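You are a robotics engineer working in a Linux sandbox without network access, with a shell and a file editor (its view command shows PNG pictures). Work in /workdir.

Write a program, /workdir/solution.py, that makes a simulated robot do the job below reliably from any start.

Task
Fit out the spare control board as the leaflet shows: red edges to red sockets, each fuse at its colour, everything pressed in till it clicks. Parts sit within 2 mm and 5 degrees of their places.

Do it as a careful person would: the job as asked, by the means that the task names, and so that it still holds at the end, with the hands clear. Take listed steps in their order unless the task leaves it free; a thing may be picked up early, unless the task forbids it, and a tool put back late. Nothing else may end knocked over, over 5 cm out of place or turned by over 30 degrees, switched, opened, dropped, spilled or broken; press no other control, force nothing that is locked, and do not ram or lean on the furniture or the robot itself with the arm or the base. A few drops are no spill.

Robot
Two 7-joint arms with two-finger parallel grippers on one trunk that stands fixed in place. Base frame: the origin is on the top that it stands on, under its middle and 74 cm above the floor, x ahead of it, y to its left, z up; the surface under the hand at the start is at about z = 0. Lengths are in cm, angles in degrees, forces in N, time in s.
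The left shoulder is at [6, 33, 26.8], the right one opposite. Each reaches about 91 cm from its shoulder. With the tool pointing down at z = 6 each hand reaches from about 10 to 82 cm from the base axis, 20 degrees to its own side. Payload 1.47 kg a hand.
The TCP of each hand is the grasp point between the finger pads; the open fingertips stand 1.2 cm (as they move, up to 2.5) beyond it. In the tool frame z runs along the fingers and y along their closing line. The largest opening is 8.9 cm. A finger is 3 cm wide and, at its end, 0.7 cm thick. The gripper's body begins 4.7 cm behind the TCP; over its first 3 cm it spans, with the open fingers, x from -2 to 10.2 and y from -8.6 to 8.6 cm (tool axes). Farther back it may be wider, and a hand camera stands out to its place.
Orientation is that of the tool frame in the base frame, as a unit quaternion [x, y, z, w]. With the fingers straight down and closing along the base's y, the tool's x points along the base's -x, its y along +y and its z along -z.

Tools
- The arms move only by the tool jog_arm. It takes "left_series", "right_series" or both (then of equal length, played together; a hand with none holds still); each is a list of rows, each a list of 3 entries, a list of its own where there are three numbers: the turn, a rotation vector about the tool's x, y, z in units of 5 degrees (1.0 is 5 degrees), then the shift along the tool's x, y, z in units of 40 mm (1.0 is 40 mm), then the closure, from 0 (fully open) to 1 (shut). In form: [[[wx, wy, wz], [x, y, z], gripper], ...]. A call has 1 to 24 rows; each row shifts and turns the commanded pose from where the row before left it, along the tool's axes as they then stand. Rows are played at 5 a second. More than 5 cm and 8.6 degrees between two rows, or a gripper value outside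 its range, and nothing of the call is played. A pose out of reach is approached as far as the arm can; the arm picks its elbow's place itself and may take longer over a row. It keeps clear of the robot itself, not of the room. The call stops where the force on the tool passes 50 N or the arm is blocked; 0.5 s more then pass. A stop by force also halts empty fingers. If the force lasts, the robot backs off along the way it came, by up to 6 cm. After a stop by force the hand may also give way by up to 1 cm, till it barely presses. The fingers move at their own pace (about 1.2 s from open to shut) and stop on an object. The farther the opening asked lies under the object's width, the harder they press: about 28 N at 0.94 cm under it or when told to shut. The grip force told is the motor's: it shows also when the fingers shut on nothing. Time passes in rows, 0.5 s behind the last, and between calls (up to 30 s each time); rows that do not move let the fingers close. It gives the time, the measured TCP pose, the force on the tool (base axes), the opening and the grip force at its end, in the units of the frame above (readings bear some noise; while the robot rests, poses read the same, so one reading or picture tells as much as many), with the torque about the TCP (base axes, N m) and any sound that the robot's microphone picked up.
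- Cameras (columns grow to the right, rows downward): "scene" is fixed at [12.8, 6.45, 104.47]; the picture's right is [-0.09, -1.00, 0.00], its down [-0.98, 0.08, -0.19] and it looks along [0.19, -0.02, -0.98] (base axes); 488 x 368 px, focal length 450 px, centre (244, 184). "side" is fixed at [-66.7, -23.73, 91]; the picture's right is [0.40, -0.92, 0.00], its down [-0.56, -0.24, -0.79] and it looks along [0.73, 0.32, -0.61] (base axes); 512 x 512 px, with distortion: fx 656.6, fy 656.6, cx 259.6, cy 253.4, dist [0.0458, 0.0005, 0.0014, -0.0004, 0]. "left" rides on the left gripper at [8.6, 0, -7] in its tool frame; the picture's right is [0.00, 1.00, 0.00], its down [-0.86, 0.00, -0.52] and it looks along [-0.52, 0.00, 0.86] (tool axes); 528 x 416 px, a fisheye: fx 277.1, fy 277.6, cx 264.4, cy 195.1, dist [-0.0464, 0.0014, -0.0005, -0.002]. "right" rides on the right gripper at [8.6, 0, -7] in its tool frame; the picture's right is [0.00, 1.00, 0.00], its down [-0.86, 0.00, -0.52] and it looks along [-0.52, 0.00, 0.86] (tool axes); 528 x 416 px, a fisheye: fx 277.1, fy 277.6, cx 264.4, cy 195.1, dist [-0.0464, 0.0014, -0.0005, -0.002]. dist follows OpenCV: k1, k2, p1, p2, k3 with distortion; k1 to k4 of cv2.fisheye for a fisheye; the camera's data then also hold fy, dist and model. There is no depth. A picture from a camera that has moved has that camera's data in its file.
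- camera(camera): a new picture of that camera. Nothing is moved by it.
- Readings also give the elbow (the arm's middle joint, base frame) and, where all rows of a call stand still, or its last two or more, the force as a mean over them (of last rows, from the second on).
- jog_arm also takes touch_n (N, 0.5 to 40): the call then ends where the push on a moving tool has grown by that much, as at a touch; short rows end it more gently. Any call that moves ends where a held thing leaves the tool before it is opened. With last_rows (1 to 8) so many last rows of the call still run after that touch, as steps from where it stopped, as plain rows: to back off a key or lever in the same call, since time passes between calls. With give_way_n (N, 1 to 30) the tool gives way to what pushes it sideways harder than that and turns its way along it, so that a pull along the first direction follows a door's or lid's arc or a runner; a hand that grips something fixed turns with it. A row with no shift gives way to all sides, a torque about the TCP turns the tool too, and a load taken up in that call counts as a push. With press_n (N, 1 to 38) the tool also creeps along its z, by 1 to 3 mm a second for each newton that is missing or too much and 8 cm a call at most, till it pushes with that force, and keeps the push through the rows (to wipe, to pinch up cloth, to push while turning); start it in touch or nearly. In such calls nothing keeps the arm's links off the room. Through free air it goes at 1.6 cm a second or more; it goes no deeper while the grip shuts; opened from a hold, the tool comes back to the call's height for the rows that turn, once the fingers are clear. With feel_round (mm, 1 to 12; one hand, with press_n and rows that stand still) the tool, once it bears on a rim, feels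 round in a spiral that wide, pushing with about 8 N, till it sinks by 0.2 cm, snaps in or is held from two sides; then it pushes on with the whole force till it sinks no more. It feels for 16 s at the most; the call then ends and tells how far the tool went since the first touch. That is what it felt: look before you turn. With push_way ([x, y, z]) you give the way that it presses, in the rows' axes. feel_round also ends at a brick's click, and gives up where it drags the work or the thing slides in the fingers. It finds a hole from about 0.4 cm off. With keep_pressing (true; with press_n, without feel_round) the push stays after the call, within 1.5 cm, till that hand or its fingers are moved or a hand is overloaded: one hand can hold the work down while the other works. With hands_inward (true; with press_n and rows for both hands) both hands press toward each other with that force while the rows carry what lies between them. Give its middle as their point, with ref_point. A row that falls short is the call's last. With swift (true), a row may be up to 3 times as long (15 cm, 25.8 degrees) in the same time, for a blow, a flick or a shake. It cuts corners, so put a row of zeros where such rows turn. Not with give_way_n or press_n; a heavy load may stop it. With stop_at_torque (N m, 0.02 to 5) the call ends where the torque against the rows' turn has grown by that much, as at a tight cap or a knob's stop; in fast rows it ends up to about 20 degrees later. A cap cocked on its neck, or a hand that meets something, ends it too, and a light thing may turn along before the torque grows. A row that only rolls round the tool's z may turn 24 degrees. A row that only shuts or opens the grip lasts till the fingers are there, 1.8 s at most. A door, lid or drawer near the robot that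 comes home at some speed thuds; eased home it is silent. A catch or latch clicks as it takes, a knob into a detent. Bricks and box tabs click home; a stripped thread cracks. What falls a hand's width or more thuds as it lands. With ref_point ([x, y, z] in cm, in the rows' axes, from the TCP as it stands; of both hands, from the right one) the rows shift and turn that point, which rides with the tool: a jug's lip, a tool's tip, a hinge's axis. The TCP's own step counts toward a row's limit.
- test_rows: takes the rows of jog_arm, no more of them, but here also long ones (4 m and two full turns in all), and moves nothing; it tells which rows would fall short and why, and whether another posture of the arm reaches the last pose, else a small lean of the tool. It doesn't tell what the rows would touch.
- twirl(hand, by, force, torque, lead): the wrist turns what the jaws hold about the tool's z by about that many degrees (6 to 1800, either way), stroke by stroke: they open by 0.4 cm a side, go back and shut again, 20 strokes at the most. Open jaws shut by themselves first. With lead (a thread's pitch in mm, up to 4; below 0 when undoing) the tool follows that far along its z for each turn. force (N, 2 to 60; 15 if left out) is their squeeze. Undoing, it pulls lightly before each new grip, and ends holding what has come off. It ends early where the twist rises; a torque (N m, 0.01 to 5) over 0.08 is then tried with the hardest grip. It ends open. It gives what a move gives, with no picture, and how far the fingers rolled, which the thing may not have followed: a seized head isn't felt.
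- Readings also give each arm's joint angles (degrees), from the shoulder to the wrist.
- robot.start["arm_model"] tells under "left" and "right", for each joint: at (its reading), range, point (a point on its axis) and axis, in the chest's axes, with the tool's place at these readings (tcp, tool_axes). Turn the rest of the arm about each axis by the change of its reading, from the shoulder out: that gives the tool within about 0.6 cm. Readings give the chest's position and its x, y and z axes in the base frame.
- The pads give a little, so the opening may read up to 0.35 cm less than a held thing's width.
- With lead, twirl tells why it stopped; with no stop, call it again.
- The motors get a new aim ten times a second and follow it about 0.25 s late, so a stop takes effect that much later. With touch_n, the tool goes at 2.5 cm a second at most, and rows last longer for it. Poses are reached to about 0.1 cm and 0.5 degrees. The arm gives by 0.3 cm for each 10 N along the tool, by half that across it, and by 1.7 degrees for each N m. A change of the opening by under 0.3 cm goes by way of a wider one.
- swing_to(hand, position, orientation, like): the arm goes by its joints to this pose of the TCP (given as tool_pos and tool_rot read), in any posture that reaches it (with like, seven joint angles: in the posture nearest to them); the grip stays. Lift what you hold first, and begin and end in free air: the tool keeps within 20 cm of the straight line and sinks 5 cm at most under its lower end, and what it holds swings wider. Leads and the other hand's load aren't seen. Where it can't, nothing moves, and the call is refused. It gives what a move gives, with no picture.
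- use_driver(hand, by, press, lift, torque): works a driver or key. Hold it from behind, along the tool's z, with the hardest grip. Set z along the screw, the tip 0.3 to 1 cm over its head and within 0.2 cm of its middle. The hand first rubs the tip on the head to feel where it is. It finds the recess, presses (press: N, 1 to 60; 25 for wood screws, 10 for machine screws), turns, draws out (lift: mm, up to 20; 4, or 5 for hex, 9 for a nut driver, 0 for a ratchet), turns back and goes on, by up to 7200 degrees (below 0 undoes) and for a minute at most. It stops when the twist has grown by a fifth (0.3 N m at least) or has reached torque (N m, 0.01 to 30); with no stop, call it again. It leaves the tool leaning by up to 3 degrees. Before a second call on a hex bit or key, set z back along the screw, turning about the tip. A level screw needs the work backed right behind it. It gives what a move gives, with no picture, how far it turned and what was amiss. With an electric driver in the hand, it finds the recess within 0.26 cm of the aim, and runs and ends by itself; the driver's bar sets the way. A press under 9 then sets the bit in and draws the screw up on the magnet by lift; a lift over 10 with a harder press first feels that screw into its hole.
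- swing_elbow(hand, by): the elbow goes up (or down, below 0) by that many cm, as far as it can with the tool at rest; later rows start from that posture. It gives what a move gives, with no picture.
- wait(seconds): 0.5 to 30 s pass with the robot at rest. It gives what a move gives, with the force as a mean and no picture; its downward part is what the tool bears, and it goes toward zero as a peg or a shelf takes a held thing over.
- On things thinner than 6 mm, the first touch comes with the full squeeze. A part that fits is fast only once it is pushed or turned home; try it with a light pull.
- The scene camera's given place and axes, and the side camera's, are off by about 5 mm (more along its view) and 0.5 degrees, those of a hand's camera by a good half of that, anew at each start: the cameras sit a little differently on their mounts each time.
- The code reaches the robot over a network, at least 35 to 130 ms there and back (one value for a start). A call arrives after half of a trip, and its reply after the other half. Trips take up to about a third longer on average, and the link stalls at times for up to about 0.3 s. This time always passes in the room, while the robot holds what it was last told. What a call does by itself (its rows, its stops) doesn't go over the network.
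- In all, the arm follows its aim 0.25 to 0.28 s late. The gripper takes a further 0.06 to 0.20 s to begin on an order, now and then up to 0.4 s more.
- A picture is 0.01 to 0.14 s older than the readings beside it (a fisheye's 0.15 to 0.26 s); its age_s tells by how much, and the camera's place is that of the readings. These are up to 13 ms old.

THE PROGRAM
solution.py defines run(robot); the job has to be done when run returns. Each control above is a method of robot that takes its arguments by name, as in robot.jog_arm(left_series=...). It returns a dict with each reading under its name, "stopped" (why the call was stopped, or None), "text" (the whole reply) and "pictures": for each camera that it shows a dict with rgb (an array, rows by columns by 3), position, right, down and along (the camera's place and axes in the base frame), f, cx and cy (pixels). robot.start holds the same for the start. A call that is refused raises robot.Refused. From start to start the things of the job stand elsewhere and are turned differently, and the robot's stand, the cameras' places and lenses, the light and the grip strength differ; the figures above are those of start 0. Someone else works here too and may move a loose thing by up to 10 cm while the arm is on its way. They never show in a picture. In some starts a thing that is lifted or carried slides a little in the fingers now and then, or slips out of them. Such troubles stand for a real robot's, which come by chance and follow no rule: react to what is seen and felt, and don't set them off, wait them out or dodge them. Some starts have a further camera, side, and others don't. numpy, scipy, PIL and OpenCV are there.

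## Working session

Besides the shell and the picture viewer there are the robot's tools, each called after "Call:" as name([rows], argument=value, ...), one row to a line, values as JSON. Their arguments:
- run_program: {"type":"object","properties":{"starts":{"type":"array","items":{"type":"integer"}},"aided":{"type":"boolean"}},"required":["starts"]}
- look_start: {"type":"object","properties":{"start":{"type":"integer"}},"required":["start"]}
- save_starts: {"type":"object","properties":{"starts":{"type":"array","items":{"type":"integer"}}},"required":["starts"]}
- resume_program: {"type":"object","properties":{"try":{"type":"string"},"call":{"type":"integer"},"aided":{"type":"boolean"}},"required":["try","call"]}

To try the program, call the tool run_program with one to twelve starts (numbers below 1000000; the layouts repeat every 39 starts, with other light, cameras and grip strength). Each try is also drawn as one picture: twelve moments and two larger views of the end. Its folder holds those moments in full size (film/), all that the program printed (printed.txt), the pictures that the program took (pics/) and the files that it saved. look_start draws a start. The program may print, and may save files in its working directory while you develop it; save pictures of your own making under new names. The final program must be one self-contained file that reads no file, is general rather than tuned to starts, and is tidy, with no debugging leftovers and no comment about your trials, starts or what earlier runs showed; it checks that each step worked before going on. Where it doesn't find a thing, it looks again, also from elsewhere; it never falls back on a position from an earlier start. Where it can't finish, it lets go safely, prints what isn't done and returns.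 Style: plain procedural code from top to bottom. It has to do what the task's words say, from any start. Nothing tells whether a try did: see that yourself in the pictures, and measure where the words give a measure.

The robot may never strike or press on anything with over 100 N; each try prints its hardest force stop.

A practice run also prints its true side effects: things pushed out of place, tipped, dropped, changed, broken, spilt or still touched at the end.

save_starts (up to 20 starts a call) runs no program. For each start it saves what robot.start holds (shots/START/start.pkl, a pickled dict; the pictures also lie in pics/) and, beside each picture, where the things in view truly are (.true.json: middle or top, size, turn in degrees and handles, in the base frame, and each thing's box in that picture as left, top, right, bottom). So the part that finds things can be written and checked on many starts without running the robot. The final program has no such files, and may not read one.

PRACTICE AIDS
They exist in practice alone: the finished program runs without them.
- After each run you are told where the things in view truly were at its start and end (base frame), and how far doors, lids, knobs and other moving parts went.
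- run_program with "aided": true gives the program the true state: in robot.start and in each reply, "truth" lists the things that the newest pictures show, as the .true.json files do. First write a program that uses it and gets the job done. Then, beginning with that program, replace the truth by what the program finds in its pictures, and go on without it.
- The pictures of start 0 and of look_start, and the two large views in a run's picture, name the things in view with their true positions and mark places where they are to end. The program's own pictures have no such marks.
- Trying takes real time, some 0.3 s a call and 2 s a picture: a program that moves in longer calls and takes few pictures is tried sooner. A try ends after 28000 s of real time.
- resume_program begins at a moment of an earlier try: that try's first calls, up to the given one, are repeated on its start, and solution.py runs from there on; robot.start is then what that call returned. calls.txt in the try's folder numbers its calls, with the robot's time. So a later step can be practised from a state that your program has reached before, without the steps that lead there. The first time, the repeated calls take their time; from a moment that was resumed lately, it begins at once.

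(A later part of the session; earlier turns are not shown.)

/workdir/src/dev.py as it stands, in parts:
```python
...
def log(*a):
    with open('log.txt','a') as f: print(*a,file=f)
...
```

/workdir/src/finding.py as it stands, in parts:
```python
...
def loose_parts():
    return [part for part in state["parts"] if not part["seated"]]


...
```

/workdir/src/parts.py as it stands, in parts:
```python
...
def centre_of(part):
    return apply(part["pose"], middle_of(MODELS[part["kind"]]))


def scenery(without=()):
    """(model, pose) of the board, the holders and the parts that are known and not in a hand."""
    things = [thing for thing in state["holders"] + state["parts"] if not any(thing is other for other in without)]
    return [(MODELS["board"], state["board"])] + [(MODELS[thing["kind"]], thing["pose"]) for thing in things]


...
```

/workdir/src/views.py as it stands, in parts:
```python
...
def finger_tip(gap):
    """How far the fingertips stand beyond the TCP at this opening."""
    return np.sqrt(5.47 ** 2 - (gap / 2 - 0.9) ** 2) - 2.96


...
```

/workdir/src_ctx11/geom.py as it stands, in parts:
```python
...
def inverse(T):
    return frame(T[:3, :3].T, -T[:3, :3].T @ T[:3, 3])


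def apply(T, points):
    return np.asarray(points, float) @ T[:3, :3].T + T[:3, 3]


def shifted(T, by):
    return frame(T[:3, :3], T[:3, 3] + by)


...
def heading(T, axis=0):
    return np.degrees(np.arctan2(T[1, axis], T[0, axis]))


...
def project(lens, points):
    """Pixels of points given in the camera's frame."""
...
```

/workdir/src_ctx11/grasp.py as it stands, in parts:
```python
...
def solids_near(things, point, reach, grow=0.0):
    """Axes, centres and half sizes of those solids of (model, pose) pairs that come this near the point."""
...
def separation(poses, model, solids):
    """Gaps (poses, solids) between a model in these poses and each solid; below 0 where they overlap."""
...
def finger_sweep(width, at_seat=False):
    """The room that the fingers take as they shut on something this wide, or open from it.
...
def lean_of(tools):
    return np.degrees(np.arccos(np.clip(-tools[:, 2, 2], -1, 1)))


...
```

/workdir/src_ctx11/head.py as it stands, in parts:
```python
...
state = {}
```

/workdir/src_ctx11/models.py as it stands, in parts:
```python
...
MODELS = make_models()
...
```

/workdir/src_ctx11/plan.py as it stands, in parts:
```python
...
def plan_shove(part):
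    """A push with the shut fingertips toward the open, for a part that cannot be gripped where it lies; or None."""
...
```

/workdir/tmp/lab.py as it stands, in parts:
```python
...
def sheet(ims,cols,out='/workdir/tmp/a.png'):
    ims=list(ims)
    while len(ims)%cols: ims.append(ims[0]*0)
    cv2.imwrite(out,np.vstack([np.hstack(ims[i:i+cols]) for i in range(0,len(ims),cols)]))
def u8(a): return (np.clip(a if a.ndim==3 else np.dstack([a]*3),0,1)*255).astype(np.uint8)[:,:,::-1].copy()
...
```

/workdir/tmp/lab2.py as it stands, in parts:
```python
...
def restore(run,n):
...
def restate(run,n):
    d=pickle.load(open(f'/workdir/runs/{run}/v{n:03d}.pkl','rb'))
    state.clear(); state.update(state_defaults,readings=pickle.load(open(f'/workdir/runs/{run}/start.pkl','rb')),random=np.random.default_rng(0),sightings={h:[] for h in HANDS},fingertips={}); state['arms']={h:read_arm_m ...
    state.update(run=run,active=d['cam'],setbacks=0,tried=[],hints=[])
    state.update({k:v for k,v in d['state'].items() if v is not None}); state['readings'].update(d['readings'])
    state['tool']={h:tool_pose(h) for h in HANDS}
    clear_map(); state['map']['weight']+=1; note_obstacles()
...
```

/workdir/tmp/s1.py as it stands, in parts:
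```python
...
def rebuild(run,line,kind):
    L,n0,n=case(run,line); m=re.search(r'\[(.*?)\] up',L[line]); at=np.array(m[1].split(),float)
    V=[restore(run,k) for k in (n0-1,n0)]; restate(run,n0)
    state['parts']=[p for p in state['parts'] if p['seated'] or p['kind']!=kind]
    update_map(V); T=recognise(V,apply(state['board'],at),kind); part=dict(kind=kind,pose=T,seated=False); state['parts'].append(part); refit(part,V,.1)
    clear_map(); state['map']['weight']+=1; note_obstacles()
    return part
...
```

View /workdir/runs/031_start5/pics/000_scene.png

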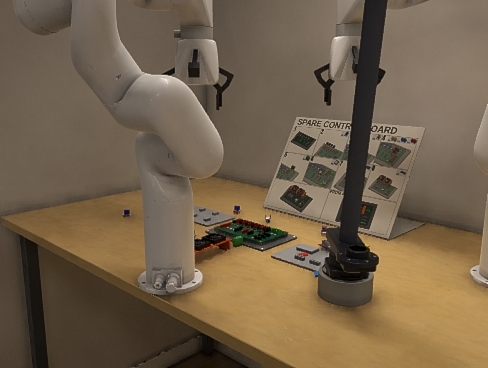

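```bash
cd /workdir && sed -n 405,425p runs/031_start5/log.txt | grep pic; sed -n 495,524p runs/031_start5/log.txt | grep pic; sed -n 800,815p runs/031_start5/log.txt | grep pic;  sed -n 60,158p src/models.py; cat src/arm.py | sed -n 1,120p
```

```text
  pic 71 right
  pic 72 right
  pic 73 right
  pic 83 right
  pic 84 right
  pic 85 right
  pic 86 left
  pic 87 left
  pic 88 left
  pic 136 left
  pic 137 left
  pic 138 left
        length = pins * PITCH + 0.135
        boxes += ring(colour, x, y, 0.39, length, 0.08, PCB_TOP, SOCKET_TOP)
        boxes += [block(colour, x, y + rib, 0.38, 0.06, PCB_TOP, SOCKET_TOP - 0.07) for rib in spaced(pins - 1, PITCH)]
        boxes.append(block(colour + " hole", x, y, 0.37, length - 0.02, PCB_TOP, SOCKET_TOP - 0.09))
    boxes += [block("chip", x, 0.86, 0.5, 0.4, PCB_TOP, PCB_TOP + 0.03) for x in DRIVER_XS]
    for x in (-7.15, 4.15):
        boxes += ring("black", x, 2.5, 0.71, 2.78, 0.13, PCB_TOP, 2.18)
    boxes += ring("green", 6.3, 2.7, 2.49, 1.37, 0.11, PCB_TOP, 2.48) + [("green", 5.1, 5.75, 2.97, 3.35, PCB_TOP, 2.4)]
    for y, colour in zip(FUSE_YS, FUSES):
        boxes += ring("black", 6.2, y, 2.05, 0.65, 0.2, PCB_TOP, SOCKET_TOP)
        boxes += [block("black hole", 6.2, y, 2.0, 0.6, PCB_TOP, SOCKET_TOP - 0.05),
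                  block(colour, 4.79, y, 0.6, 0.6, PCB_TOP, PCB_TOP + 0.01)]
    return boxes


def make_model(boxes, solids=None):
    """A drawable model from rows of (material, x0, x1, y0, y1, z0, z1); solids are its coarser shape."""
    spans = np.array([box[1:] for box in boxes], float).reshape(-1, 3, 2)
    lo, hi = spans.min(2), spans.max(2)
    names = sorted({box[0] for box in boxes})
    coarse = np.array([box[1:] for box in solids or boxes], float).reshape(-1, 3, 2)
    return {"lo": lo, "hi": hi, "corners": lo[:, None] + SIGNS * (hi - lo)[:, None],
            "bounds": (lo.min(0), hi.max(0)), "names": names,
            "material": np.array([names.index(box[0]) for box in boxes]),
            "colours": np.array([COLOURS[name] for name in names], float),
            "centres": coarse.mean(2), "halves": np.ptp(coarse, axis=2) / 2}


def make_models():
    models = {}
    for kind, colour in DRIVERS.items():
        models[kind] = make_model(
            module_boxes("white", 1.51, 2.02, 0.2, 0.635, (8, 8)) + heatsink_boxes(colour, colour, 1.09, 1.38, 2.18, 5),
            [solid(0, 0, 1.52, 2.03, 0.6, 1.0), solid(0, 0, 1.1, 1.4, 1.0, 2.2), solid(0, 0, 1.34, 1.86, 0, 0.6)])
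    for colour, kind in FUSES.items():
        models[kind] = make_model(
            [block(colour, 0, 0, 1.88, 0.48, 0.64, 1.81)]
            + [block("steel", x, 0, 0.5, 0.07, 0, 0.64) for x in (-0.47, 0.47)],
            [solid(0, 0, 1.9, 0.5, 0.64, 1.82), solid(0, 0, 1.46, 0.08, 0, 0.64)])
    models["terminal block"] = make_model(
        [block("green", 0, 0, 2.28, 1.28, 0.9, 2.24), ("plug", -0.5, 1.05, -0.485, 0.485, 0, 0.9),
         ("plug", -1.05, -0.5, -0.485, 0.17, 0, 0.9)]
        + [block("black", x, -0.64, 0.33, 0.01, 1.22, 1.71) for x in spaced(4, 0.51)]
        + [block("steel", x, 0.1, 0.25, 0.25, 2.24, 2.25) for x in spaced(4, 0.51)],
        [solid(0, 0, 2.3, 1.3, 0.9, 2.25), solid(0, 0, 2.1, 0.97, 0, 0.9)])
    models["radio module"] = make_model(
        module_boxes("black", 2.09, 2.8, 0.24, 0.89, (7, 7)) + [block("steel", 0, -0.3, 1.42, 1.74, 1.0, 1.42)],
        [solid(0, 0, 2.1, 2.8, 0.85, 1.0), solid(0, -0.3, 1.44, 1.76, 1.0, 1.42), solid(0, 0, 2.03, 1.8, 0, 0.85)])
    models["host module"] = make_model(
        module_boxes("purple", 5.49, 3.97, 0.31, 2.3, (13, 10)) + heatsink_boxes("steel", "plate", 3.39, 2.99, 2.1, 11),
        [solid(0, 0, 5.5, 4.0, 0.85, 1.0), solid(0, 0, 3.4, 3.0, 1.0, 2.1), solid(0, 0, 4.85, 3.3, 0, 0.85)])
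    fan = [block("orange", 0, 0, 11.88, 4.18, 2.73, 2.98), block("rust", 0, 0, 1.3, 4.16, 2.98, 2.985)]
    for side in (-1, 1):
        fan += [block("orange", side * 5.65, 0, 0.58, 4.18, 0.6, 2.73),
                block("orange", side * 5.65, 0, 0.3, 2.4, 0, 0.6),
                block("black", side * 2.6, 0, 3.98, 3.98, 2.98, 3.98)]
    models["fan bridge"] = make_model(fan)
    plate = block("grey", 0, 0, 17, 11, 0, PLATE_TOP)
    models["driver holder"] = make_model(
        [plate] + [block("grey", 2.78 * k, 2.8 if k % 2 else -2.8, 1.02, 1.8, 0.5, 1.38) for k in range(-2, 3)])
    models["module holder"] = make_model(
        [plate, block("grey", -3.85, 2.45, 4.3, 3, 0.5, 1.4), block("grey", 4.78, 2.45, 1.55, 2.2, 0.5, 1.4)]
        + [block("grey", 2.22 + x, -3.1, 2.3, 0.8, 0.5, 1.46) for x in spaced(3, 4.03)])
    models["board"] = make_model(
        board_boxes(),
        [solid(0.11, 0, 19.95, 13.15, 0, 0.65), solid(0.11, 0, 16.45, 10.45, 0.6, PCB_TOP + 0.03),
         solid(6.3, 2.7, 2.5, 1.4, 1, 2.48)]
        + [solid(x, y, 0.42, pins * PITCH + 0.14, 1, SOCKET_TOP) for _, x, y, pins in SOCKETS]
        + [solid(x, 2.5, 0.72, 2.8, 1, 2.2) for x in (-7.15, 4.15)]
        + [solid(6.2, y, 2.06, 0.66, 1, SOCKET_TOP) for y in FUSE_YS])
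    return models


MODELS = make_models()
BENCH = (make_model([("grey", -300, 300, -300, 300, -20, 0)]), np.eye(4))

# The ways to grip each kind: a box round its upright (width, depth, bottom, top), the axes across which it can be held
# for pressing it in, and those that only serve to carry it.
GRIPS = {**{kind: [(1.1, 1.4, 1.0, 2.2, "x", "y"), (1.52, 2.03, 0.6, 1.0, "x", "y"), (0.2, 1.0, 0, 2.18, "", "z")]
            for kind in DRIVERS},
         **{kind: [(1.9, 0.5, 0.64, 1.82, "xy", ""), (0.5, 0.08, 0, 1.82, "", "z")] for kind in FUSES.values()},
         "terminal block": [(2.3, 1.3, 0.9, 2.25, "xy", ""), (1.2, 0.5, 0, 2.25, "", "z")],
         "radio module": [(1.44, 1.2, 1.0, 1.42, "x", ""), (2.1, 2.8, 0.85, 1.0, "", "xy")],
         "host module": [(3.4, 3.0, 1.0, 2.1, "x", "y"), (5.5, 4.0, 0.85, 1.0, "", "xy")],
         "fan bridge": [(11.88, 4.18, 2.73, 2.98, "y", "")]}
# For passing a part from hand to hand: the first hand grips it below this height, the second above.
WAISTS = {**{kind: 1.42 for kind in DRIVERS}, **{kind: 1.2 for kind in FUSES.values()},
          "terminal block": 1.55, "host module": 1.42}
# The leaflet's steps: kind, seated place on the board, and height of the rim that the pins meet first.
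STEPS = ([("axis driver", (x, 2.5, 1.8), SOCKET_TOP) for x in DRIVER_XS[:4]]
         + [("extruder driver", (DRIVER_XS[4], 2.5, 1.8), SOCKET_TOP)]
         + [(kind, (6.2, y, 1.75), SOCKET_TOP) for kind, y in zip(FUSES.values(), FUSE_YS)]
         + [("terminal block", (6.3, 2.7, 1.57), 2.48), ("radio module", (1.7, -2.6, 1.8), SOCKET_TOP),
            ("host module", (-3.9, -2.6, 1.8), SOCKET_TOP), ("fan bridge", (-1.5, 2.5, 1.58), 2.18)])
PLACES = {kind: place for kind, place, _ in STEPS}
COUNTS = {kind: sum(step[0] == kind for step in STEPS) for kind, _, _ in STEPS}
EITHER_WAY_ROUND = (*FUSES.values(), "fan bridge")
# Pins in rows can slip down beside their sockets, so these parts are fitted with the fingers closing across the rows.
ON_PIN_ROWS = (*DRIVERS, "radio module", "host module")
# ---------------------------------------------------------------- arms: kinematics and clearance

HANDS = ("left", "right")
# Balls (link, x, y, z, radius) that cover the right arm standing straight up, from its shoulder;
# the left arm is its mirror image.
ARM_BALLS = np.array([
    [2, 0, 8, 0, 6.0], [2, 0, 8, 9, 6.0], [2, 0, 0, 11, 5.8], [3, 0, 0, 20, 5.4], [3, 4.5, 0, 28.5, 5.6],
    [4, 5.3, -9, 29.3, 5.2], [4, 0, -8, 36, 5.2], [4, -2.5, 0, 39, 5.0], [4, -2.5, 0, 45, 4.6],
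    [5, -2.5, -2, 50, 4.4], [5, -2.5, -6.5, 54, 3.4], [5, -2.5, -7.5, 59, 3.4], [5, -2.5, -7, 63.5, 4.2],
    [6, -2.5, 0, 63.5, 4.8], [6, -6.5, 0, 63.5, 4.8], [6, -10.1, 0, 63, 4.8], [6, -10.1, 0, 69, 4.4]])
# Balls (x, y, z, radius) that cover the gripper's body, knuckles and camera, in the tool frame.
HAND_BALLS = np.array([
    [0, 0, -15, 4.4], [0, 0, -11.5, 4.2], [0, 3.2, -7.7, 3.0], [0, -3.2, -7.7, 3.0], [0, 0, -7.7, 3.0],
    [8.6, 0, -7.5, 1.9], [5.5, 0, -9, 1.6], [-4.0, 0, -9.8, 2.6],
    [0, 6.5, -5.5, 2.2], [0, -6.5, -5.5, 2.2]])
EASY_RANGE = np.array([[-160, 160], [-52, 70], [-85, 85], [40, 168], [-105, 105], [-50, 145], [-170, 170]])
JOINT_WEIGHTS = np.array([1, 1, 0.8, 0.8, 0.5, 0.5, 0.3])
TRUNK_BALLS = np.array([[0, 0, 3, 6], [4, 0, 9, 3.8], [-1, 0, 9, 5], [-6, 0, 9, 5]]
                       + [[-0.2 * (z - 10), 0, z, 3.0] for z in range(14, 95, 4)], float)


def read_arm_model(hand):
    """Joint axes and tool frame of the arm standing straight up, in the base frame."""
    model = state["readings"]["arm_model"][hand]
    chest = frame(np.array(state["readings"]["chest axes"]).T, state["readings"]["chest position"])
    points, axes, T = [], [], chest
    for point, axis, angle in zip(np.array(model["point"]), np.array(model["axis"]), model["at"]):
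        points.append(apply(T, point))
        axes.append(unit(T[:3, :3] @ axis))
        rot = turn(axis, -angle)
        T = T @ frame(rot, point - rot @ point)
    u, _, vt = np.linalg.svd(np.array(model["tool_axes"]).T)
    tool = T @ frame(u @ vt, model["tcp"])
    axes = np.array(axes)
    cross = np.cross(np.eye(3)[None], axes[:, None, :])
    links = np.r_[ARM_BALLS[:, 0], np.full(len(HAND_BALLS), 7)].astype(int) - 1
    mirror = [1, 1 if hand == "right" else -1, 1]
    centres = np.vstack([ARM_BALLS[:, 1:4] * mirror + points[0], apply(tool, HAND_BALLS[:, :3])])
    foot = points[0][:2]
    column = [np.r_[foot, z, 6.3] for z in (0, 6, 12, 18, 24, 28)] + [np.r_[foot - [6.5, 0], 2.5, 3.6]]
    return {"points": np.array(points), "axes": axes, "cross": cross, "cross2": cross @ cross, "tool": tool,
            "range": np.array(model["range"]), "links": links, "centres": centres,
            "radii": np.r_[ARM_BALLS[:, 4], HAND_BALLS[:, 3]], "column": np.array(column)}


def link_frames(hand, joints):
    """For postures (n, 7): turns (n, 7, 3, 3) and shifts (n, 7, 3) of the links from the straight arm."""
    arm = state["arms"][hand]
    a = np.radians(np.atleast_2d(joints))[..., None, None]
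    own = np.eye(3) + np.sin(a) * arm["cross"] + (1 - np.cos(a)) * arm["cross2"]
    shift = arm["points"] - (own @ arm["points"][..., None])[..., 0]
    for i in range(1, 7):
        shift[:, i] = shift[:, i - 1] + (own[:, i - 1] @ shift[:, i, :, None])[..., 0]
        own[:, i] = own[:, i - 1] @ own[:, i]
    return own, shift


def tool_frames(hand, joints):
    rot, shift = link_frames(hand, joints)
    T = np.tile(np.eye(4), (len(rot), 1, 1))
    T[:, :3, :3], T[:, :3, 3] = rot[:, 6], shift[:, 6]
    return T @ state["arms"][hand]["tool"]


def solve_postures(hand, goals, seeds, rounds=30):
    """Postures near the seeds (n, 7) that put the tool at the goals, and which of them get there."""
    arm = state["arms"][hand]
    q = np.array(seeds, float).reshape(-1, 7)
    goals = np.broadcast_to(goals, (len(q), 4, 4))
    reached = np.zeros(len(q), bool)
    todo = np.arange(len(q))
    for _ in range(rounds):
        rot, shift = link_frames(hand, q[todo])
        tip = rot[:, 6] @ arm["tool"][:3, 3] + shift[:, 6]
        rest = goals[todo, :3, :3] @ (rot[:, 6] @ arm["tool"][:3, :3]).transpose(0, 2, 1)
        error = np.hstack([(goals[todo, :3, 3] - tip) / 30, rotation_vector(rest)])
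        size = np.linalg.norm(error, axis=1)
        reached[todo] = size < 0.002
        axes = (rot @ arm["axes"][..., None])[..., 0]
        points = (rot @ arm["points"][..., None])[..., 0] + shift
        J = np.concatenate([np.cross(axes, tip[:, None] - points) / 30, axes], 2)
        error *= np.minimum(1, 0.6 / (size + 1e-9))[:, None]
        step = J @ np.linalg.solve(J.transpose(0, 2, 1) @ J + 0.003 * np.eye(6), error[..., None])
        moved = q[todo] + np.degrees(step[..., 0])
        moved[:, ::2] = (moved[:, ::2] + 180) % 360 - 180
        moved[:, 1::2] = np.clip(moved[:, 1::2], arm["range"][1::2, 0], arm["range"][1::2, 1])
        q[todo] = moved
        todo = todo[size >= 0.002]
        if not len(todo):
            break
    return q, reached & (joint_margin(hand, q) > 0)


def joint_margin(hand, joints):
    limits = state["arms"][hand]["range"]
    return np.minimum(joints - limits[:, 0], limits[:, 1] - joints).min(-1)


def arm_balls(hand, joints):
    arm = state["arms"][hand]
    rot, shift = link_frames(hand, joints)
    return (rot[:, arm["links"]] @ arm["centres"][..., None])[..., 0] + shift[:, arm["links"]]


def box_distance(points, boxes):
    """Least signed distance of points (..., 3) from boxes given as (frame, half sizes)."""
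    least = np.full(points.shape[:-1], 99.0)
    for T, half in boxes:
        out = np.abs((points - T[:3, 3]) @ T[:3, :3]) - half
        least = np.minimum(least, np.linalg.norm(np.maximum(out, 0), axis=-1) + np.minimum(out.max(-1), 0))
    return least


def ball_gap(centres, radii, others):
    """Least gap between balls (n, k, 3) and fixed balls (m, 4)."""
    squared = (centres ** 2).sum(-1)[..., None] - 2 * centres @ others[:, :3].T + (others[:, :3] ** 2).sum(-1)
    return (np.sqrt(np.maximum(squared, 0)) - others[:, 3] - radii[:, None]).min((1, 2))


def stand_balls():
```

```bash
cd /workdir && cat > tmp/d1.py <<'E'
exec(open('/workdir/tmp/lab2.py').read())
run='031_start5'; ims=[]
for n in (72,73,84,87):
    v=restore(run,n)
    h=[h for h in state['holders'] if h['kind']=='module holder'][0]
    im=u8(v['rgb']); im=cv2.resize(im,None,fx=1.25,fy=1.25)
    m=MODELS['module holder']
    for c in m['corners']:
        for p in project(v['lens'],apply(inverse(v['camera'])@h['pose'],c)): cv2.circle(im,tuple(((p+.5)*1.25).astype(int)),2,(0,0,255),-1)
    print(n,apply(inverse(state['board']),h['pose'][:3,3]),h['pose'][:3,3],heading(h['pose']))
    ims.append(im)
sheet(ims,2)
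E
python tmp/d1.py; sed -n 120,280p src/arm.py; cat src/motion.py
```

```text
72 [21.824 -2.375 -0.083] [17.25   2.895 -0.083] -133.93787722733617
73 [21.824 -2.375 -0.083] [17.25   2.895 -0.083] -133.93787722733617
84 [21.548 -2.399 -0.084] [17.428  3.108 -0.083] -133.87409044352688
87 [21.548 -2.399 -0.084] [17.428  3.108 -0.083] -133.87409044352688
def stand_balls():
    return np.vstack([TRUNK_BALLS] + [state["arms"][hand]["column"] for hand in HANDS])


def other_hand(hand):
    return HANDS[1 - HANDS.index(hand)]


def joints_of(hand):
    return np.array(state["readings"][hand + "_joint angles"])


def clearances(hand, joints, extra=(), other=None):
    """Least gaps (cm) of the arm in these postures: from the bench and low things, from tall things, from the robot.

    extra holds further balls in the tool frame; other is the other arm's posture, if it counts.
    """
    arm = state["arms"][hand]
    joints = np.atleast_2d(joints)
    centres, radii, links = arm_balls(hand, joints), arm["radii"], arm["links"]
    if len(extra):
        extra = np.array(extra, float)
        tools = tool_frames(hand, joints)
        more = (tools[:, None, :3, :3] @ extra[:, :3, None])[..., 0] + tools[:, None, :3, 3]
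        centres, radii = np.concatenate([centres, more], 1), np.r_[radii, extra[:, 3]]
        links = np.r_[links, np.full(len(extra), 6)]
    below = centres[..., 2].copy()
    near = below - radii < 9
    below[near] = np.minimum(below[near], box_distance(centres[near], state["low boxes"]))
    own = [ball_gap(centres, radii, np.vstack([TRUNK_BALLS, state["arms"][other_hand(hand)]["column"]])) - 0.7,
           ball_gap(centres[:, links >= 4], radii[links >= 4], arm["column"]) - 1.2]
    for upper, lower in ((links == 1, links >= 4), (links == 2, links >= 5), ((links == 3) | (links == 4), links == 6)):
        between = np.linalg.norm(centres[:, upper, None] - centres[:, None, lower], axis=-1)
        own.append((between - radii[upper, None] - radii[lower]).min((1, 2)) - 1.5)
    if other is not None:
        name = other_hand(hand)
        balls = np.c_[arm_balls(name, other)[0], state["arms"][name]["radii"]]
        own.append(ball_gap(centres, radii, np.vstack([balls, np.r_[tool_frames(name, other)[0, :3, 3], 6.0]])) - 3)
    tall = (box_distance(centres, state["walls"]) - radii).min(1)
    return np.c_[(below - radii).min(1), tall - state["wall margin"], np.min(own, 0)]


def travel_balls(hand):
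    """Balls round the fingers and what they hold, for moves through free air."""
    half = state["readings"][hand + "_finger_gap"] / 2 + 0.4
    balls = [[0, half, 0.8, 2.2], [0, -half, 0.8, 2.2]]
    part = state["held"][hand]
    if part is not None:
        lo, hi = MODELS[part["kind"]]["bounds"]
        radius = np.linalg.norm((hi - lo)[1:]) / 2 + 0.3
        for x in np.linspace(lo[0], hi[0], 5)[[1, 3]]:
            balls.append(np.r_[apply(part["in_hand"], np.r_[x, (lo + hi)[1:] / 2]), radius])
    return np.array(balls)


def posture_cost(hand, joints, gaps):
    """Low for postures with room to spare, far from the joints' limits, with the elbow up and nothing twisted."""
    limits = state["arms"][hand]["range"]
    margins = np.minimum(joints - limits[:, 0], limits[:, 1] - joints)
    rot, shift = link_frames(hand, joints)
    elbow = (rot[:, 3] @ state["arms"][hand]["points"][3] + shift[:, 3])[:, 2]
    twisted = np.maximum(0, np.maximum(EASY_RANGE[:, 0] - joints, joints - EASY_RANGE[:, 1])).sum(1)
    return ((np.maximum(0, 1 - margins / 25) ** 2).sum(1) * 4 + np.maximum(0, 1 - gaps.min(1) / 4) ** 2 * 4
            + np.maximum(0, 1 - np.abs(joints[:, 5]) / 25) ** 2 + twisted / 12
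            + (56 - elbow) / 15 + (joints[:, 4] / 110) ** 2 + (joints[:, 2] / 110) ** 2)


def find_postures(hand, goals, extra=(), other=None, least_gap=0.6, seeds=24):
    """For each goal, the clear postures that reach it and their costs, best first."""
    arm = state["arms"][hand]
    goals = np.array(goals).reshape(-1, 4, 4)
    q = state["random"].normal([0, 10, 0, 110, 0, 50, 0], [35, 30, 40, 30, 55, 45, 130], (len(goals), seeds, 7))
    toward = goals[:, :3, 3] - 20 * goals[:, :3, 2] - arm["points"][0]
    q[..., 0] += (np.degrees(np.arctan2(toward[:, 1], toward[:, 0])) * arm["axes"][0, 2])[:, None]
    q[:, 0] = joints_of(hand)
    q = np.clip(q.reshape(-1, 7), arm["range"][:, 0], arm["range"][:, 1])
    q, good = solve_postures(hand, np.repeat(goals, seeds, 0), q)
    good &= joint_margin(hand, q) > 5
    cost = np.full(len(q), np.inf)
    if good.any():
        gaps = clearances(hand, q[good], extra, other)
        cost[good] = np.where(gaps.min(1) >= least_gap, posture_cost(hand, q[good], gaps), np.inf)
    found = []
    for postures, costs in zip(q.reshape(-1, seeds, 7), cost.reshape(-1, seeds)):
        order = np.argsort(costs)[:np.isfinite(costs).sum()]
        found.append((postures[order], costs[order]))
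    return found


def travel_gaps(hand, joints, zone):
    """Clearances for a move through free air; the edge of the zone, a box for the tool to stay in, counts as tall."""
    gaps = clearances(hand, joints, travel_balls(hand), joints_of(other_hand(hand)))
    if zone is not None:
        outside = box_distance(tool_frames(hand, joints)[:, :3, 3], [zone])
        gaps[:, 1] = np.minimum(gaps[:, 1], np.maximum(4.5 - outside, 0))
    return gaps


def way_is_clear(hand, start, goal, ends):
    """Whether a straight joint move keeps off everything; near the ends of its path it may be as close as they are."""
    postures, end_gaps, zone = ends
    q = np.linspace(start, goal, 3 + int(np.abs((goal - start) * JOINT_WEIGHTS).max() / 2))
    from_ends = np.linalg.norm((q[:, None] - postures) * JOINT_WEIGHTS, axis=-1)[..., None]
    needed = np.minimum([2.5, 2.5, 1.5], (end_gaps - 0.4 + from_ends / 15).min(1))
    return bool((travel_gaps(hand, q, zone) >= needed).all())


def grow_trees(hand, ends):
    """A chain of postures from one end to the other, found by growing a random tree from each; or None."""
    postures, random = ends[0], state["random"]
    trees = [[(q, None)] for q in postures]
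    for tree, tool in zip(trees, tool_frames(hand, postures)):
        for rise in (5, 12, 22):
            q, good = solve_postures(hand, shifted(tool, rise * UP), tree[-1][0])
            if good[0] and way_is_clear(hand, tree[-1][0], q[0], ends):
                tree.append((q[0], len(tree) - 1))
    lowest, highest = np.minimum(EASY_RANGE[:, 0], postures.min(0)), np.maximum(EASY_RANGE[:, 1], postures.max(0))
    for attempt in range(700):
        tree, target = trees[attempt % 2], trees[1 - attempt % 2]
        if attempt >= 1:
            aim = postures[0] + (postures[1] - postures[0]) * random.uniform() + random.normal(0, 15 + attempt / 12, 7)
            aim = np.clip(aim, lowest, highest)
            near = int(np.argmin([np.linalg.norm((q - aim) * JOINT_WEIGHTS) for q, _ in tree]))
            step = aim - tree[near][0]
            aim = tree[near][0] + step * min(1, 50 / np.linalg.norm(step * JOINT_WEIGHTS))
            if not way_is_clear(hand, tree[near][0], aim, ends):
                continue
            tree.append((aim, near))
        near = int(np.argmin([np.linalg.norm((q - tree[-1][0]) * JOINT_WEIGHTS) for q, _ in target]))
        if way_is_clear(hand, tree[-1][0], target[near][0], ends):
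            halves = [[], []]
            for half, nodes, index in zip(halves, (tree, target), (len(tree) - 1, near)):
                while index is not None:
                    posture, index = nodes[index]
                    half.append(posture)
            return halves[attempt % 2][::-1] + halves[1 - attempt % 2]
    return None


def plan_path(hand, start, goal, zone):
    """Postures to pass, ending with the goal, such that straight joint moves between them are clear; or None."""
    ends = np.array([start, goal]), travel_gaps(hand, [start, goal], zone), zone
    if ends[1][1].min() < -0.5:
        return None
    chain = [start, goal] if way_is_clear(hand, start, goal, ends) else grow_trees(hand, ends)
    for share in (0.6, 0.5, 0.3, 0.2, 0) if chain else ():
        i = 1
        while i < len(chain) - 1:
            before, here, after = chain[i - 1:i + 2]
            if way_is_clear(hand, before, after, ends):
                del chain[i]
                continue
            chord = (after - before) * JOINT_WEIGHTS
            along = np.clip((here - before) * JOINT_WEIGHTS @ chord / (chord @ chord), 0, 1)
            tighter = here + share * (before + along * (after - before) - here)
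            if way_is_clear(hand, before, tighter, ends) and way_is_clear(hand, tighter, after, ends):
                chain[i] = tighter
            i += 1
    return chain and chain[1:]
# ---------------------------------------------------------------- moving the hands

FULL_GAP = 8.9


def call(name, **arguments):
    reply = getattr(state["robot"], name)(**arguments)
    state["readings"].update(reply)
    state["tool"] = {hand: tool_pose(hand) for hand in HANDS}
    heard = str(reply.get("heard"))
    if "snap" in heard or "pop" in heard:
        state["clicked"] = heard.rfind("snap") > heard.rfind("pop")
    trace(name, arguments, reply)
    return reply


def tool_pose(hand):
    readings = state["readings"]
    return frame(Rotation.from_quat(readings[hand + "_tool_rot"]).as_matrix(), readings[hand + "_tool_pos"])


def rows_between(start, goal, closure, step):
    spin = rotation_vector(start[:3, :3].T @ goal[:3, :3])
    shift = goal[:3, 3] - start[:3, 3]
    count = max(1, int(np.ceil(max(np.linalg.norm(shift) / step, np.degrees(np.linalg.norm(spin)) / 6))))
    rows = []
    for i in range(count):
        rot = start[:3, :3] @ cv2.Rodrigues(spin * i / count)[0]
        rows.append([(np.degrees(spin) / count / 5).tolist(), (rot.T @ shift / count / 4).tolist(), closure])
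    return rows


def jog(hand, *goals, step=1.0, rest=0, **options):
    """Leads the tool straight through the goals, then stands still for some rows; gives the last reply."""
    rows, start, closure = [], state["tool"][hand], state["closure"][hand]
    for goal in goals:
        rows += rows_between(start, goal, closure, step)
        start = goal
    rows += [[[0, 0, 0], [0, 0, 0], closure]] * rest
    for i in range(0, len(rows), 24):
        reply = call("jog_arm", **{hand + "_series": rows[i:i + 24]}, **options)
        if reply["stopped"]:
            break
    return reply


def creep(hand, *goals, step=0.5, touch_n=6, rest=0):
    """A short, gentle move; with the tool set to give way it also ends closer to its goal."""
    return jog(hand, *goals, step=step, rest=rest, touch_n=touch_n, give_way_n=20)


def arrived(hand, goal):
    distance, angle = apart(state["tool"][hand], goal)
    return distance < 0.8 and angle < 3


def set_gap(hand, gap):
    state["closure"][hand] = float(np.clip(1 - gap / FULL_GAP, 0, 1))
    return jog(hand, rest=1)[hand + "_finger_gap"]


def swing(hand, posture, goal=None, depth=0):
    """One joint move to the posture; in halves where it is long, strays from the straight line, or is refused.

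    A short piece that is still refused is jogged.
    Gives "there", "refused", "stopped", or "astray" if the arm took another posture.
    """
    start = joints_of(hand)
    poses = tool_frames(hand, np.linspace(start, posture, 9))
    tips, goal = poses[:, :3, 3], poses[-1] if goal is None else goal
    stray = np.linalg.norm(tips - np.linspace(tips[0], tips[-1], 9), axis=1).max()
    if np.abs(posture - start).max() < 75 and stray < 12 and tips[:, 2].min() > min(tips[0, 2], tips[-1, 2]) - 3:
        try:
            reply = call("swing_to", hand=hand, position=goal[:3, 3].tolist(), like=posture.tolist(),
                         orientation=Rotation.from_matrix(goal[:3, :3]).as_quat().tolist())
            if reply["stopped"] or not arrived(hand, goal):
                return "stopped"
            meant, taken = arm_balls(hand, [posture, joints_of(hand)])
            return "there" if np.linalg.norm(meant - taken, axis=1).max() < 5 else "astray"
        except state["robot"].Refused:
            trace("refused", posture, "")
            pass
    if depth == 5:
        stopped = jog(hand, goal, step=2, touch_n=8)["stopped"]
        return "there" if arrived(hand, goal) else "stopped" if stopped else "refused"
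    outcome = swing(hand, (start + posture) / 2, None, depth + 1)
    return swing(hand, posture, goal, depth + 1) if outcome == "there" else outcome


def travel(hand, goal, postures):
    """Brings the tool through free air to the goal, in the first of these postures that it can get to.

    A part is carried low and well over the bench where there is such a way.
    """
    over_bench = (state["board"] @ frame(None, [0, -4, 0]), np.array([47, 24, 26]))
    for zone in [None] if state["held"][hand] is None else [over_bench, None]:
        for posture in postures[:4]:
            outcome = "refused"
            for passing in plan_path(hand, joints_of(hand), posture, zone) or []:
                outcome = swing(hand, passing, goal if passing is posture else None)
                if outcome != "there":
                    break
            trace("travel", (hand, posture, zone), outcome)
            if outcome == "stopped":
                jog(hand, shifted(state["tool"][hand], 3 * UP), touch_n=10)
                return False
            if outcome != "refused" and arrived(hand, goal):
                return True
    return False


def choose_parking(hand):
    """A folded posture, turned as far from the work as the room allows."""
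    arm, best, least = state["arms"][hand], None, np.inf
    toward = state["board"][:3, 3] - arm["points"][0]
    facing = np.degrees(np.arctan2(toward[1], toward[0])) * arm["axes"][0, 2]
    work = [(state["board"] @ frame(None, [0, -2, 0]), np.array([36, 18, 60]))]
    for shoulder, elbow in ((-15, 125), (-25, 145), (-35, 130), (-42, 152)):
        for way in (-1, 1):
            for roll in (-90, 0, 90, 160):
                q = np.tile([0.0, shoulder, 0, elbow, 0, 180 - shoulder - elbow, roll], (36, 1))
                q[:, 0] = np.clip(facing + way * 5 * np.arange(36), *EASY_RANGE[0])
                gaps = clearances(hand, q, [[0, 0, 0, 4.0]])[:, 1:].min(1)
                balls = arm_balls(hand, q)
                room = np.minimum(box_distance(balls, work)[:, arm["links"] >= 4].mean(1), 20)
                room += np.minimum(np.linalg.norm((balls - state["board"][:3, 3])[..., :2], axis=-1).min(1), 30)
                costs = (np.arange(36) / 4 - room + 4 * np.maximum(4 - gaps, 0)
                         + 4 * np.maximum(2.5 - np.minimum.accumulate(gaps), 0))
                if costs.min() < least:
                    best, least = q[costs.argmin()], costs.min()
    return best


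def park(hand):
    posture = state["parking"][hand]
    pose = tool_frames(hand, posture)[0]
    return arrived(hand, pose) or travel(hand, pose, [posture] * 3)


def take_up(hand):
    """Makes this the working hand."""
    state["active"] = hand
    park(other_hand(hand))
```

View /workdir/tmp/a.png

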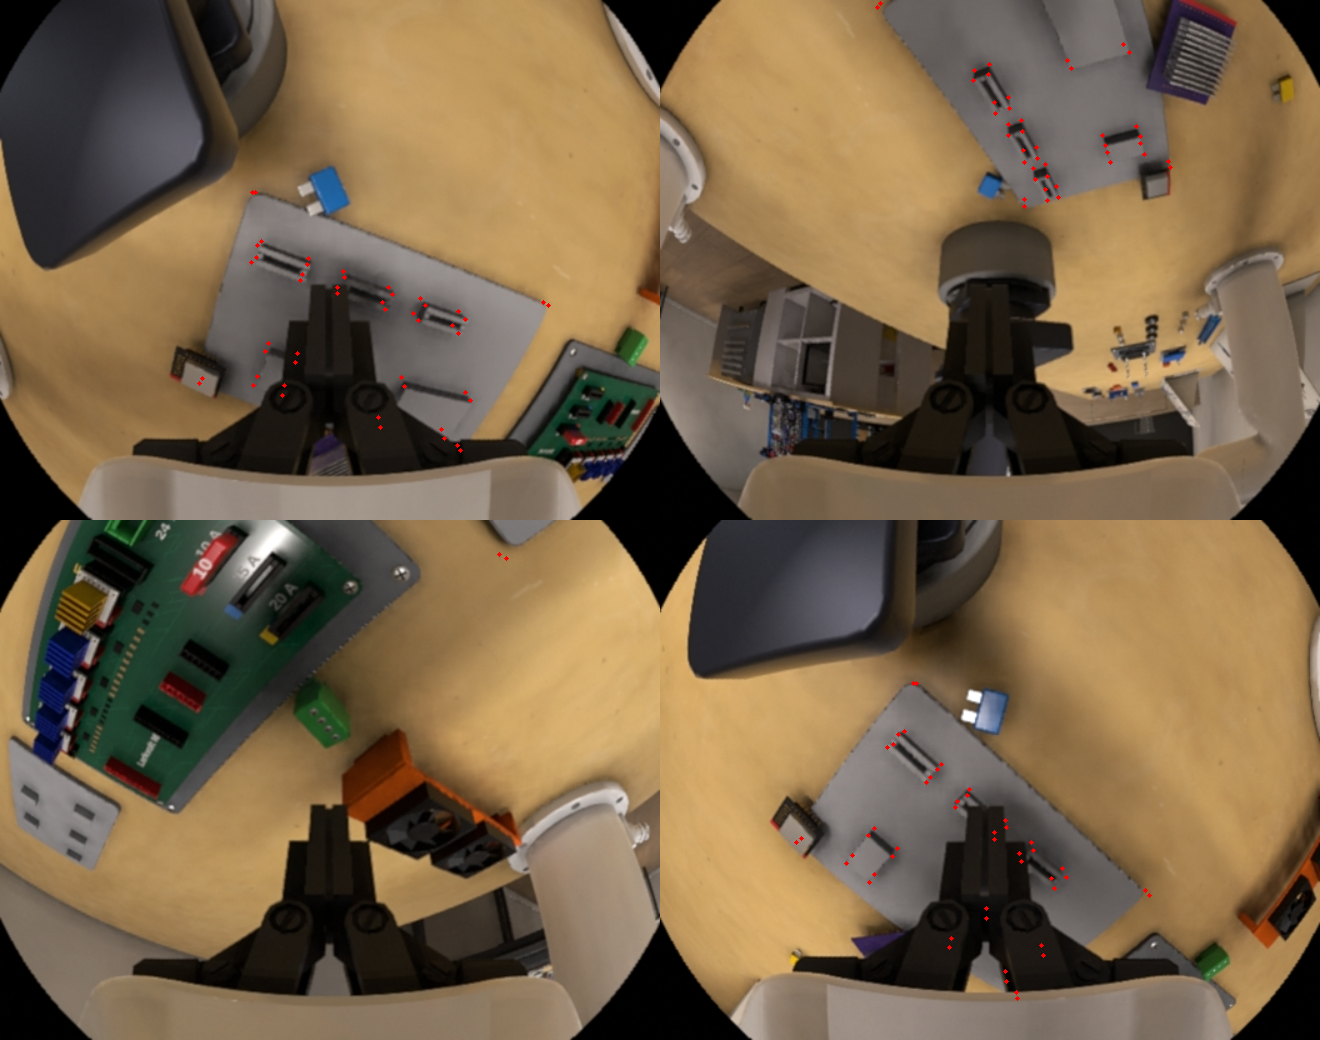

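```bash
cd /workdir && cat tmp/s1.py; cat > tmp/d2.py <<'E'
exec(open('/workdir/tmp/lab2.py').read())
np.set_printoptions(precision=2)
run='031_start5'
L=open(f'/workdir/runs/{run}/log.txt').read().splitlines()
def pic_after(i): return next(int(l.split()[1]) for l in L[i:] if l.startswith('  pic'))
def onb(p): return apply(inverse(state['board']),p)
for i in (403,500,612):
    n=next(k for k in range(i,len(L)) if L[k].startswith('PLAN'))
    n=[int(l.split()[1]) for l in L[:n] if l.startswith('  pic')][-1]
    restate(run,n)
    pl=next(l for l in L[i:] if l.startswith('PLAN'))
    print(n,[(p['kind'],onb(centre_of(p))) for p in loose_parts()],onb(np.zeros(3)),pl[:80])
E
python tmp/d2.py | cut -c1-700
```

```text
exec(open('/workdir/tmp/lab2.py').read()); exec(open('/workdir/tmp/p1.py').read().split('\n',1)[1].split("if len(sys.argv)>1")[0])
def case(run,line):
    L=open(f'/workdir/runs/{run}/log.txt').read().splitlines(); n=next(int(l.split()[1]) for l in L[line:] if l.startswith('  pic'))
    n0=next(int(l.split()[1]) for l in L[line::-1] if l.startswith('  pic'))
    return L,n0,n
def rebuild(run,line,kind):
    L,n0,n=case(run,line); m=re.search(r'\[(.*?)\] up',L[line]); at=np.array(m[1].split(),float)
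    V=[restore(run,k) for k in (n0-1,n0)]; restate(run,n0)
    state['parts']=[p for p in state['parts'] if p['seated'] or p['kind']!=kind]
    update_map(V); T=recognise(V,apply(state['board'],at),kind); part=dict(kind=kind,pose=T,seated=False); state['parts'].append(part); refit(part,V,.1)
    clear_map(); state['map']['weight']+=1; note_obstacles()
    return part
if sys.argv[0].endswith('s1.py'):
  for run,line,kind in (('028_start25',739,'radio module'),('028_start1',505,'blue fuse'),('028_start1',399,'blue fuse'),('028_start6',538,'yellow fuse')):
    part=rebuild(run,line,kind); print(run,apply(inverse(state['board']),centre_of(part)),part['pose'][2,:3])
    t=time.time(); p,m=plan_move(part,PLACES[kind]); print(p['kind'],desc(p,m),m and m.get('goal',np.eye(4))[2,:3],round(time.time()-t))
    for i in range(3):
        t=time.time(); r=plan_shove(part); print(r and (r['hand'],round(r['cost'],1),apply(inverse(state['board'])@r['start'],[0,0,finger_tip(0)]),(r['end']-r['start'])[:3,3]@state['board'][:3,:3],lean_of(r['start'][None]),state['board'][:3,:3].T@r['start'][:3,0]),round(time.time()-t,1))
73 [('fan bridge', array([  2.94, -17.42,   2.  ])), ('host module', array([20.84,  5.05,  1.29])), ('yellow fuse', array([25.2 , 12.52,  0.25]))] [ 36.04 -12.57  -0.  ] PLAN blue fuse [27.46 -8.82  0.46] up [-0.01  0.99 -0.15] [err 4,-9,-4 tilt 99/1
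88 [('fan bridge', array([  2.94, -17.42,   2.  ])), ('host module', array([20.84,  5.05,  1.29])), ('yellow fuse', array([25.2 , 12.52,  0.25])), ('terminal block', array([ 3.28, -7.82,  1.12]))] [ 36.04 -12.57  -0.  ] PLAN blue fuse [26.96 -9.    0.25] up [-0.    0.99  0.12] [err -4,1,-5 tilt 83/9
103 [('fan bridge', array([  2.94, -17.42,   2.  ])), ('host module', array([20.84,  5.05,  1.29])), ('yellow fuse', array([25.2 , 12.52,  0.25])), ('terminal block', array([ 3.28, -7.82,  1.12])), ('radio module', array([30.36,  1.72,  1.27]))] [ 36.04 -12.57  -0.  ] PLAN blue fuse [27.06 -9.03  0.49] up [-0.11  0.97 -0.23] [err 6,-3,19 tilt 103/
```

```bash
cd /workdir && cat > tmp/d3.py <<'E'
exec(open('/workdir/tmp/s1.py').read().split("if sys.argv[0]")[0])
np.set_printoptions(precision=2)
def onb(p): return apply(inverse(state['board']),p)
CASES=(('031_start5',422,'blue fuse'),('031_start5',523,'blue fuse'),('031_start5',642,'blue fuse'),('028_start25',739,'radio module'),('028_start1',505,'blue fuse'),('028_start1',399,'blue fuse'),('028_start6',538,'yellow fuse'))
for run,line,kind in CASES[int(sys.argv[1])::2]:
    part=rebuild(run,line,kind); print(run,onb(centre_of(part)),part['pose'][2,:3])
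    for i in range(4):
        t=time.time(); r=plan_shove(part)
        if r:
            path=np.array([shifted(r['start'],s*(r['end']-r['start'])[:3,3]) for s in np.linspace(0,1,12)])
            g=separation(path,finger_sweep(0),solids_near(scenery([part]),centre_of(part),12)).min(1,initial=9)
            o=separation(path,finger_sweep(0),solids_near([(MODELS[kind],part['pose'])],centre_of(part),12)).min()
        print('  ',r and (r['hand'],'%.1f'%r['cost'],onb(apply(r['start'],[0,0,finger_tip(0)])),(r['end']-r['start'])[:3,3]@state['board'][:3,:3],lean_of(r['start'][None]),'gap0 %.2f min %.2f own %.2f'%(g[0],g.min(),o)),round(time.time()-t,1))
E
(python tmp/d3.py 0 > tmp/o0.txt 2>&1 &  python tmp/d3.py 1 > tmp/o1.txt 2>&1; wait); cat tmp/o0.txt tmp/o1.txt | sed 's/array//g; s/  */ /g' | cut -c1-160
```

```text
031_start5 [27.46 -8.82 0.46] [-0.01 0.99 -0.15]
 ('right', '8.3', ([28.69, -7.51, 1.53]), ([-1.95, -5.64, -0. ]), ([58.44]), 'gap0 -0.32 min -0.32 own -0.49') 2.5
 ('left', '7.6', ([28.75, -7.14, 1.87]), ([-1.83, -6.05, -0. ]), ([56.62]), 'gap0 -0.32 min -0.32 own -0.14') 2.5
 ('right', '5.1', ([28.06, -6.74, 1.83]), ([ 0.34, -6.51, -0. ]), ([55.83]), 'gap0 -0.28 min -0.28 own -0.18') 2.4
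 ('right', '3.7', ([27.99, -7.43, 1.74]), ([ 0.38, -5.92, -0. ]), ([56.32]), 'gap0 -0.07 min -0.07 own -0.28') 2.2
031_start5 [27.8 -8.82 0.26] [0. 1. 0.01]
 None 2.4
 None 2.4
 ('right', '12.9', ([28.4 , -6.74, 1.53]), ([ 0.34, -6.51, -0. ]), ([55.83]), 'gap0 -0.49 min -0.49 own -0.27') 2.2
 ('right', '9.9', ([28.33, -7.43, 1.5 ]), ([ 0.38, -5.92, -0. ]), ([56.32]), 'gap0 -0.31 min -0.31 own -0.32') 2.2
028_start1 [27.57 -8.68 0.28] [-0. -0.98 0.18]
 ('left', '0.3', ([ 27.92, -11.51, 1.48]), ([ 1.61, 6.7 , -0. ]), ([47.44]), 'gap0 4.60 min 0.70 own -0.35') 2.5
 ('right', '0.5', ([28.81, -5.89, 1.48]), ([-0.74, -7.31, 0. ]), ([46.6]), 'gap0 1.49 min 1.49 own -0.32') 2.1
 ('right', '0.1', ([ 27.76, -12.19, 1.6 ]), ([ 1.47, 7.09, -0. ]), ([53.69]), 'gap0 3.88 min 1.06 own -0.32') 2.2
 ('right', '-0.0', ([ 27.84, -12.25, 1.38]), ([ 0.94, 6.91, -0. ]), ([52.41]), 'gap0 3.88 min 0.73 own -0.47') 2.6
028_start6 [ 18.03 -22.94 0.27] [-0.01 1. 0.09]
 ('right', '-3.5', ([ 17.95, -26.6 , 0.94]), ([-2.61, 6.8 , 0. ]), ([22.85]), 'gap0 9.00 min 9.00 own -0.25') 1.9
 ('right', '-3.7', ([ 17.79, -26.22, 1.16]), ([-1.07, 6.15, 0. ]), ([34.33]), 'gap0 9.00 min 9.00 own -0.29') 1.8
 ('right', '-3.8', ([ 18.11, -26.42, 1.24]), ([-0.89, 6.22, 0. ]), ([34.77]), 'gap0 9.00 min 9.00 own -0.25') 1.9
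 ('right', '-3.8', ([ 18.35, -26.17, 1.12]), ([-1.82, 5.85, 0. ]), ([34.71]), 'gap0 9.00 min 9.00 own -0.36') 1.9
031_start5 [26.96 -9. 0.25] [-0.01 0.99 0.12]
 ('right', '5.5', ([27.91, -7.72, 1.35]), ([-0.52, -5.89, -0. ]), ([48.36]), 'gap0 -0.32 min -0.32 own -0.39') 2.8
 ('right', '4.2', ([28.1 , -7.95, 1.55]), ([-2.06, -5.56, -0. ]), ([53.79]), 'gap0 -0.23 min -0.23 own -0.30') 2.6
 ('right', '5.9', ([27.37, -7.89, 1.46]), ([ 0.59, -5.75, -0. ]), ([53.49]), 'gap0 -0.28 min -0.28 own -0.34') 2.3
 ('left', '3.9', ([28.63, -7.48, 1.5 ]), ([-2.7 , -4.86, -0. ]), ([51.94]), 'gap0 -0.24 min -0.24 own -0.29') 2.2
028_start25 [ 4.1 -4.61 2.95] [-0.01 0.73 -0.69]
 ('right', '-5.6', ([ 3.08, -1.61, 3.23]), ([ 1.68, -6.31, 0. ]), ([5.8]), 'gap0 0.78 min 0.22 own -0.95') 4.5
 ('left', '-5.5', ([ 2.34, -1.33, 3.08]), ([ 0.97, -7.94, 0. ]), ([17.59]), 'gap0 0.66 min 0.40 own -1.04') 4.4
 ('left', '-5.7', ([ 2.42, -2.09, 3.37]), ([ 1.49, -7.53, 0. ]), ([15.06]), 'gap0 0.79 min 0.67 own -0.98') 4.4
 ('right', '-5.7', ([ 2.66, -1.16, 3.13]), ([ 1.28, -7.69, 0. ]), ([8.15]), 'gap0 0.69 min 0.42 own -1.13') 4.3
028_start1 [ 26.6 -10.61 0.29] [0. 0.99 0.14]
 ('right', '-1.8', ([ 27.52, -13.17, 1.45]), ([-0.1 , 6.16, -0. ]), ([49.65]), 'gap0 4.13 min 2.55 own -0.37') 2.3
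 ('right', '-1.4', ([ 28.38, -13.82, 1.25]), ([-1.64, 6.84, -0. ]), ([42.3]), 'gap0 5.42 min 2.55 own -0.40') 2.0
 ('right', '-1.4', ([ 27.88, -12.83, 1.29]), ([-1.17, 5.74, -0. ]), ([48.53]), 'gap0 4.22 min 2.55 own -0.48') 2.1
 ('right', '-2.0', ([ 28.02, -13.35, 1.4 ]), ([-1.58, 6.06, -0. ]), ([47.92]), 'gap0 4.46 min 2.82 own -0.37') 2.2
```

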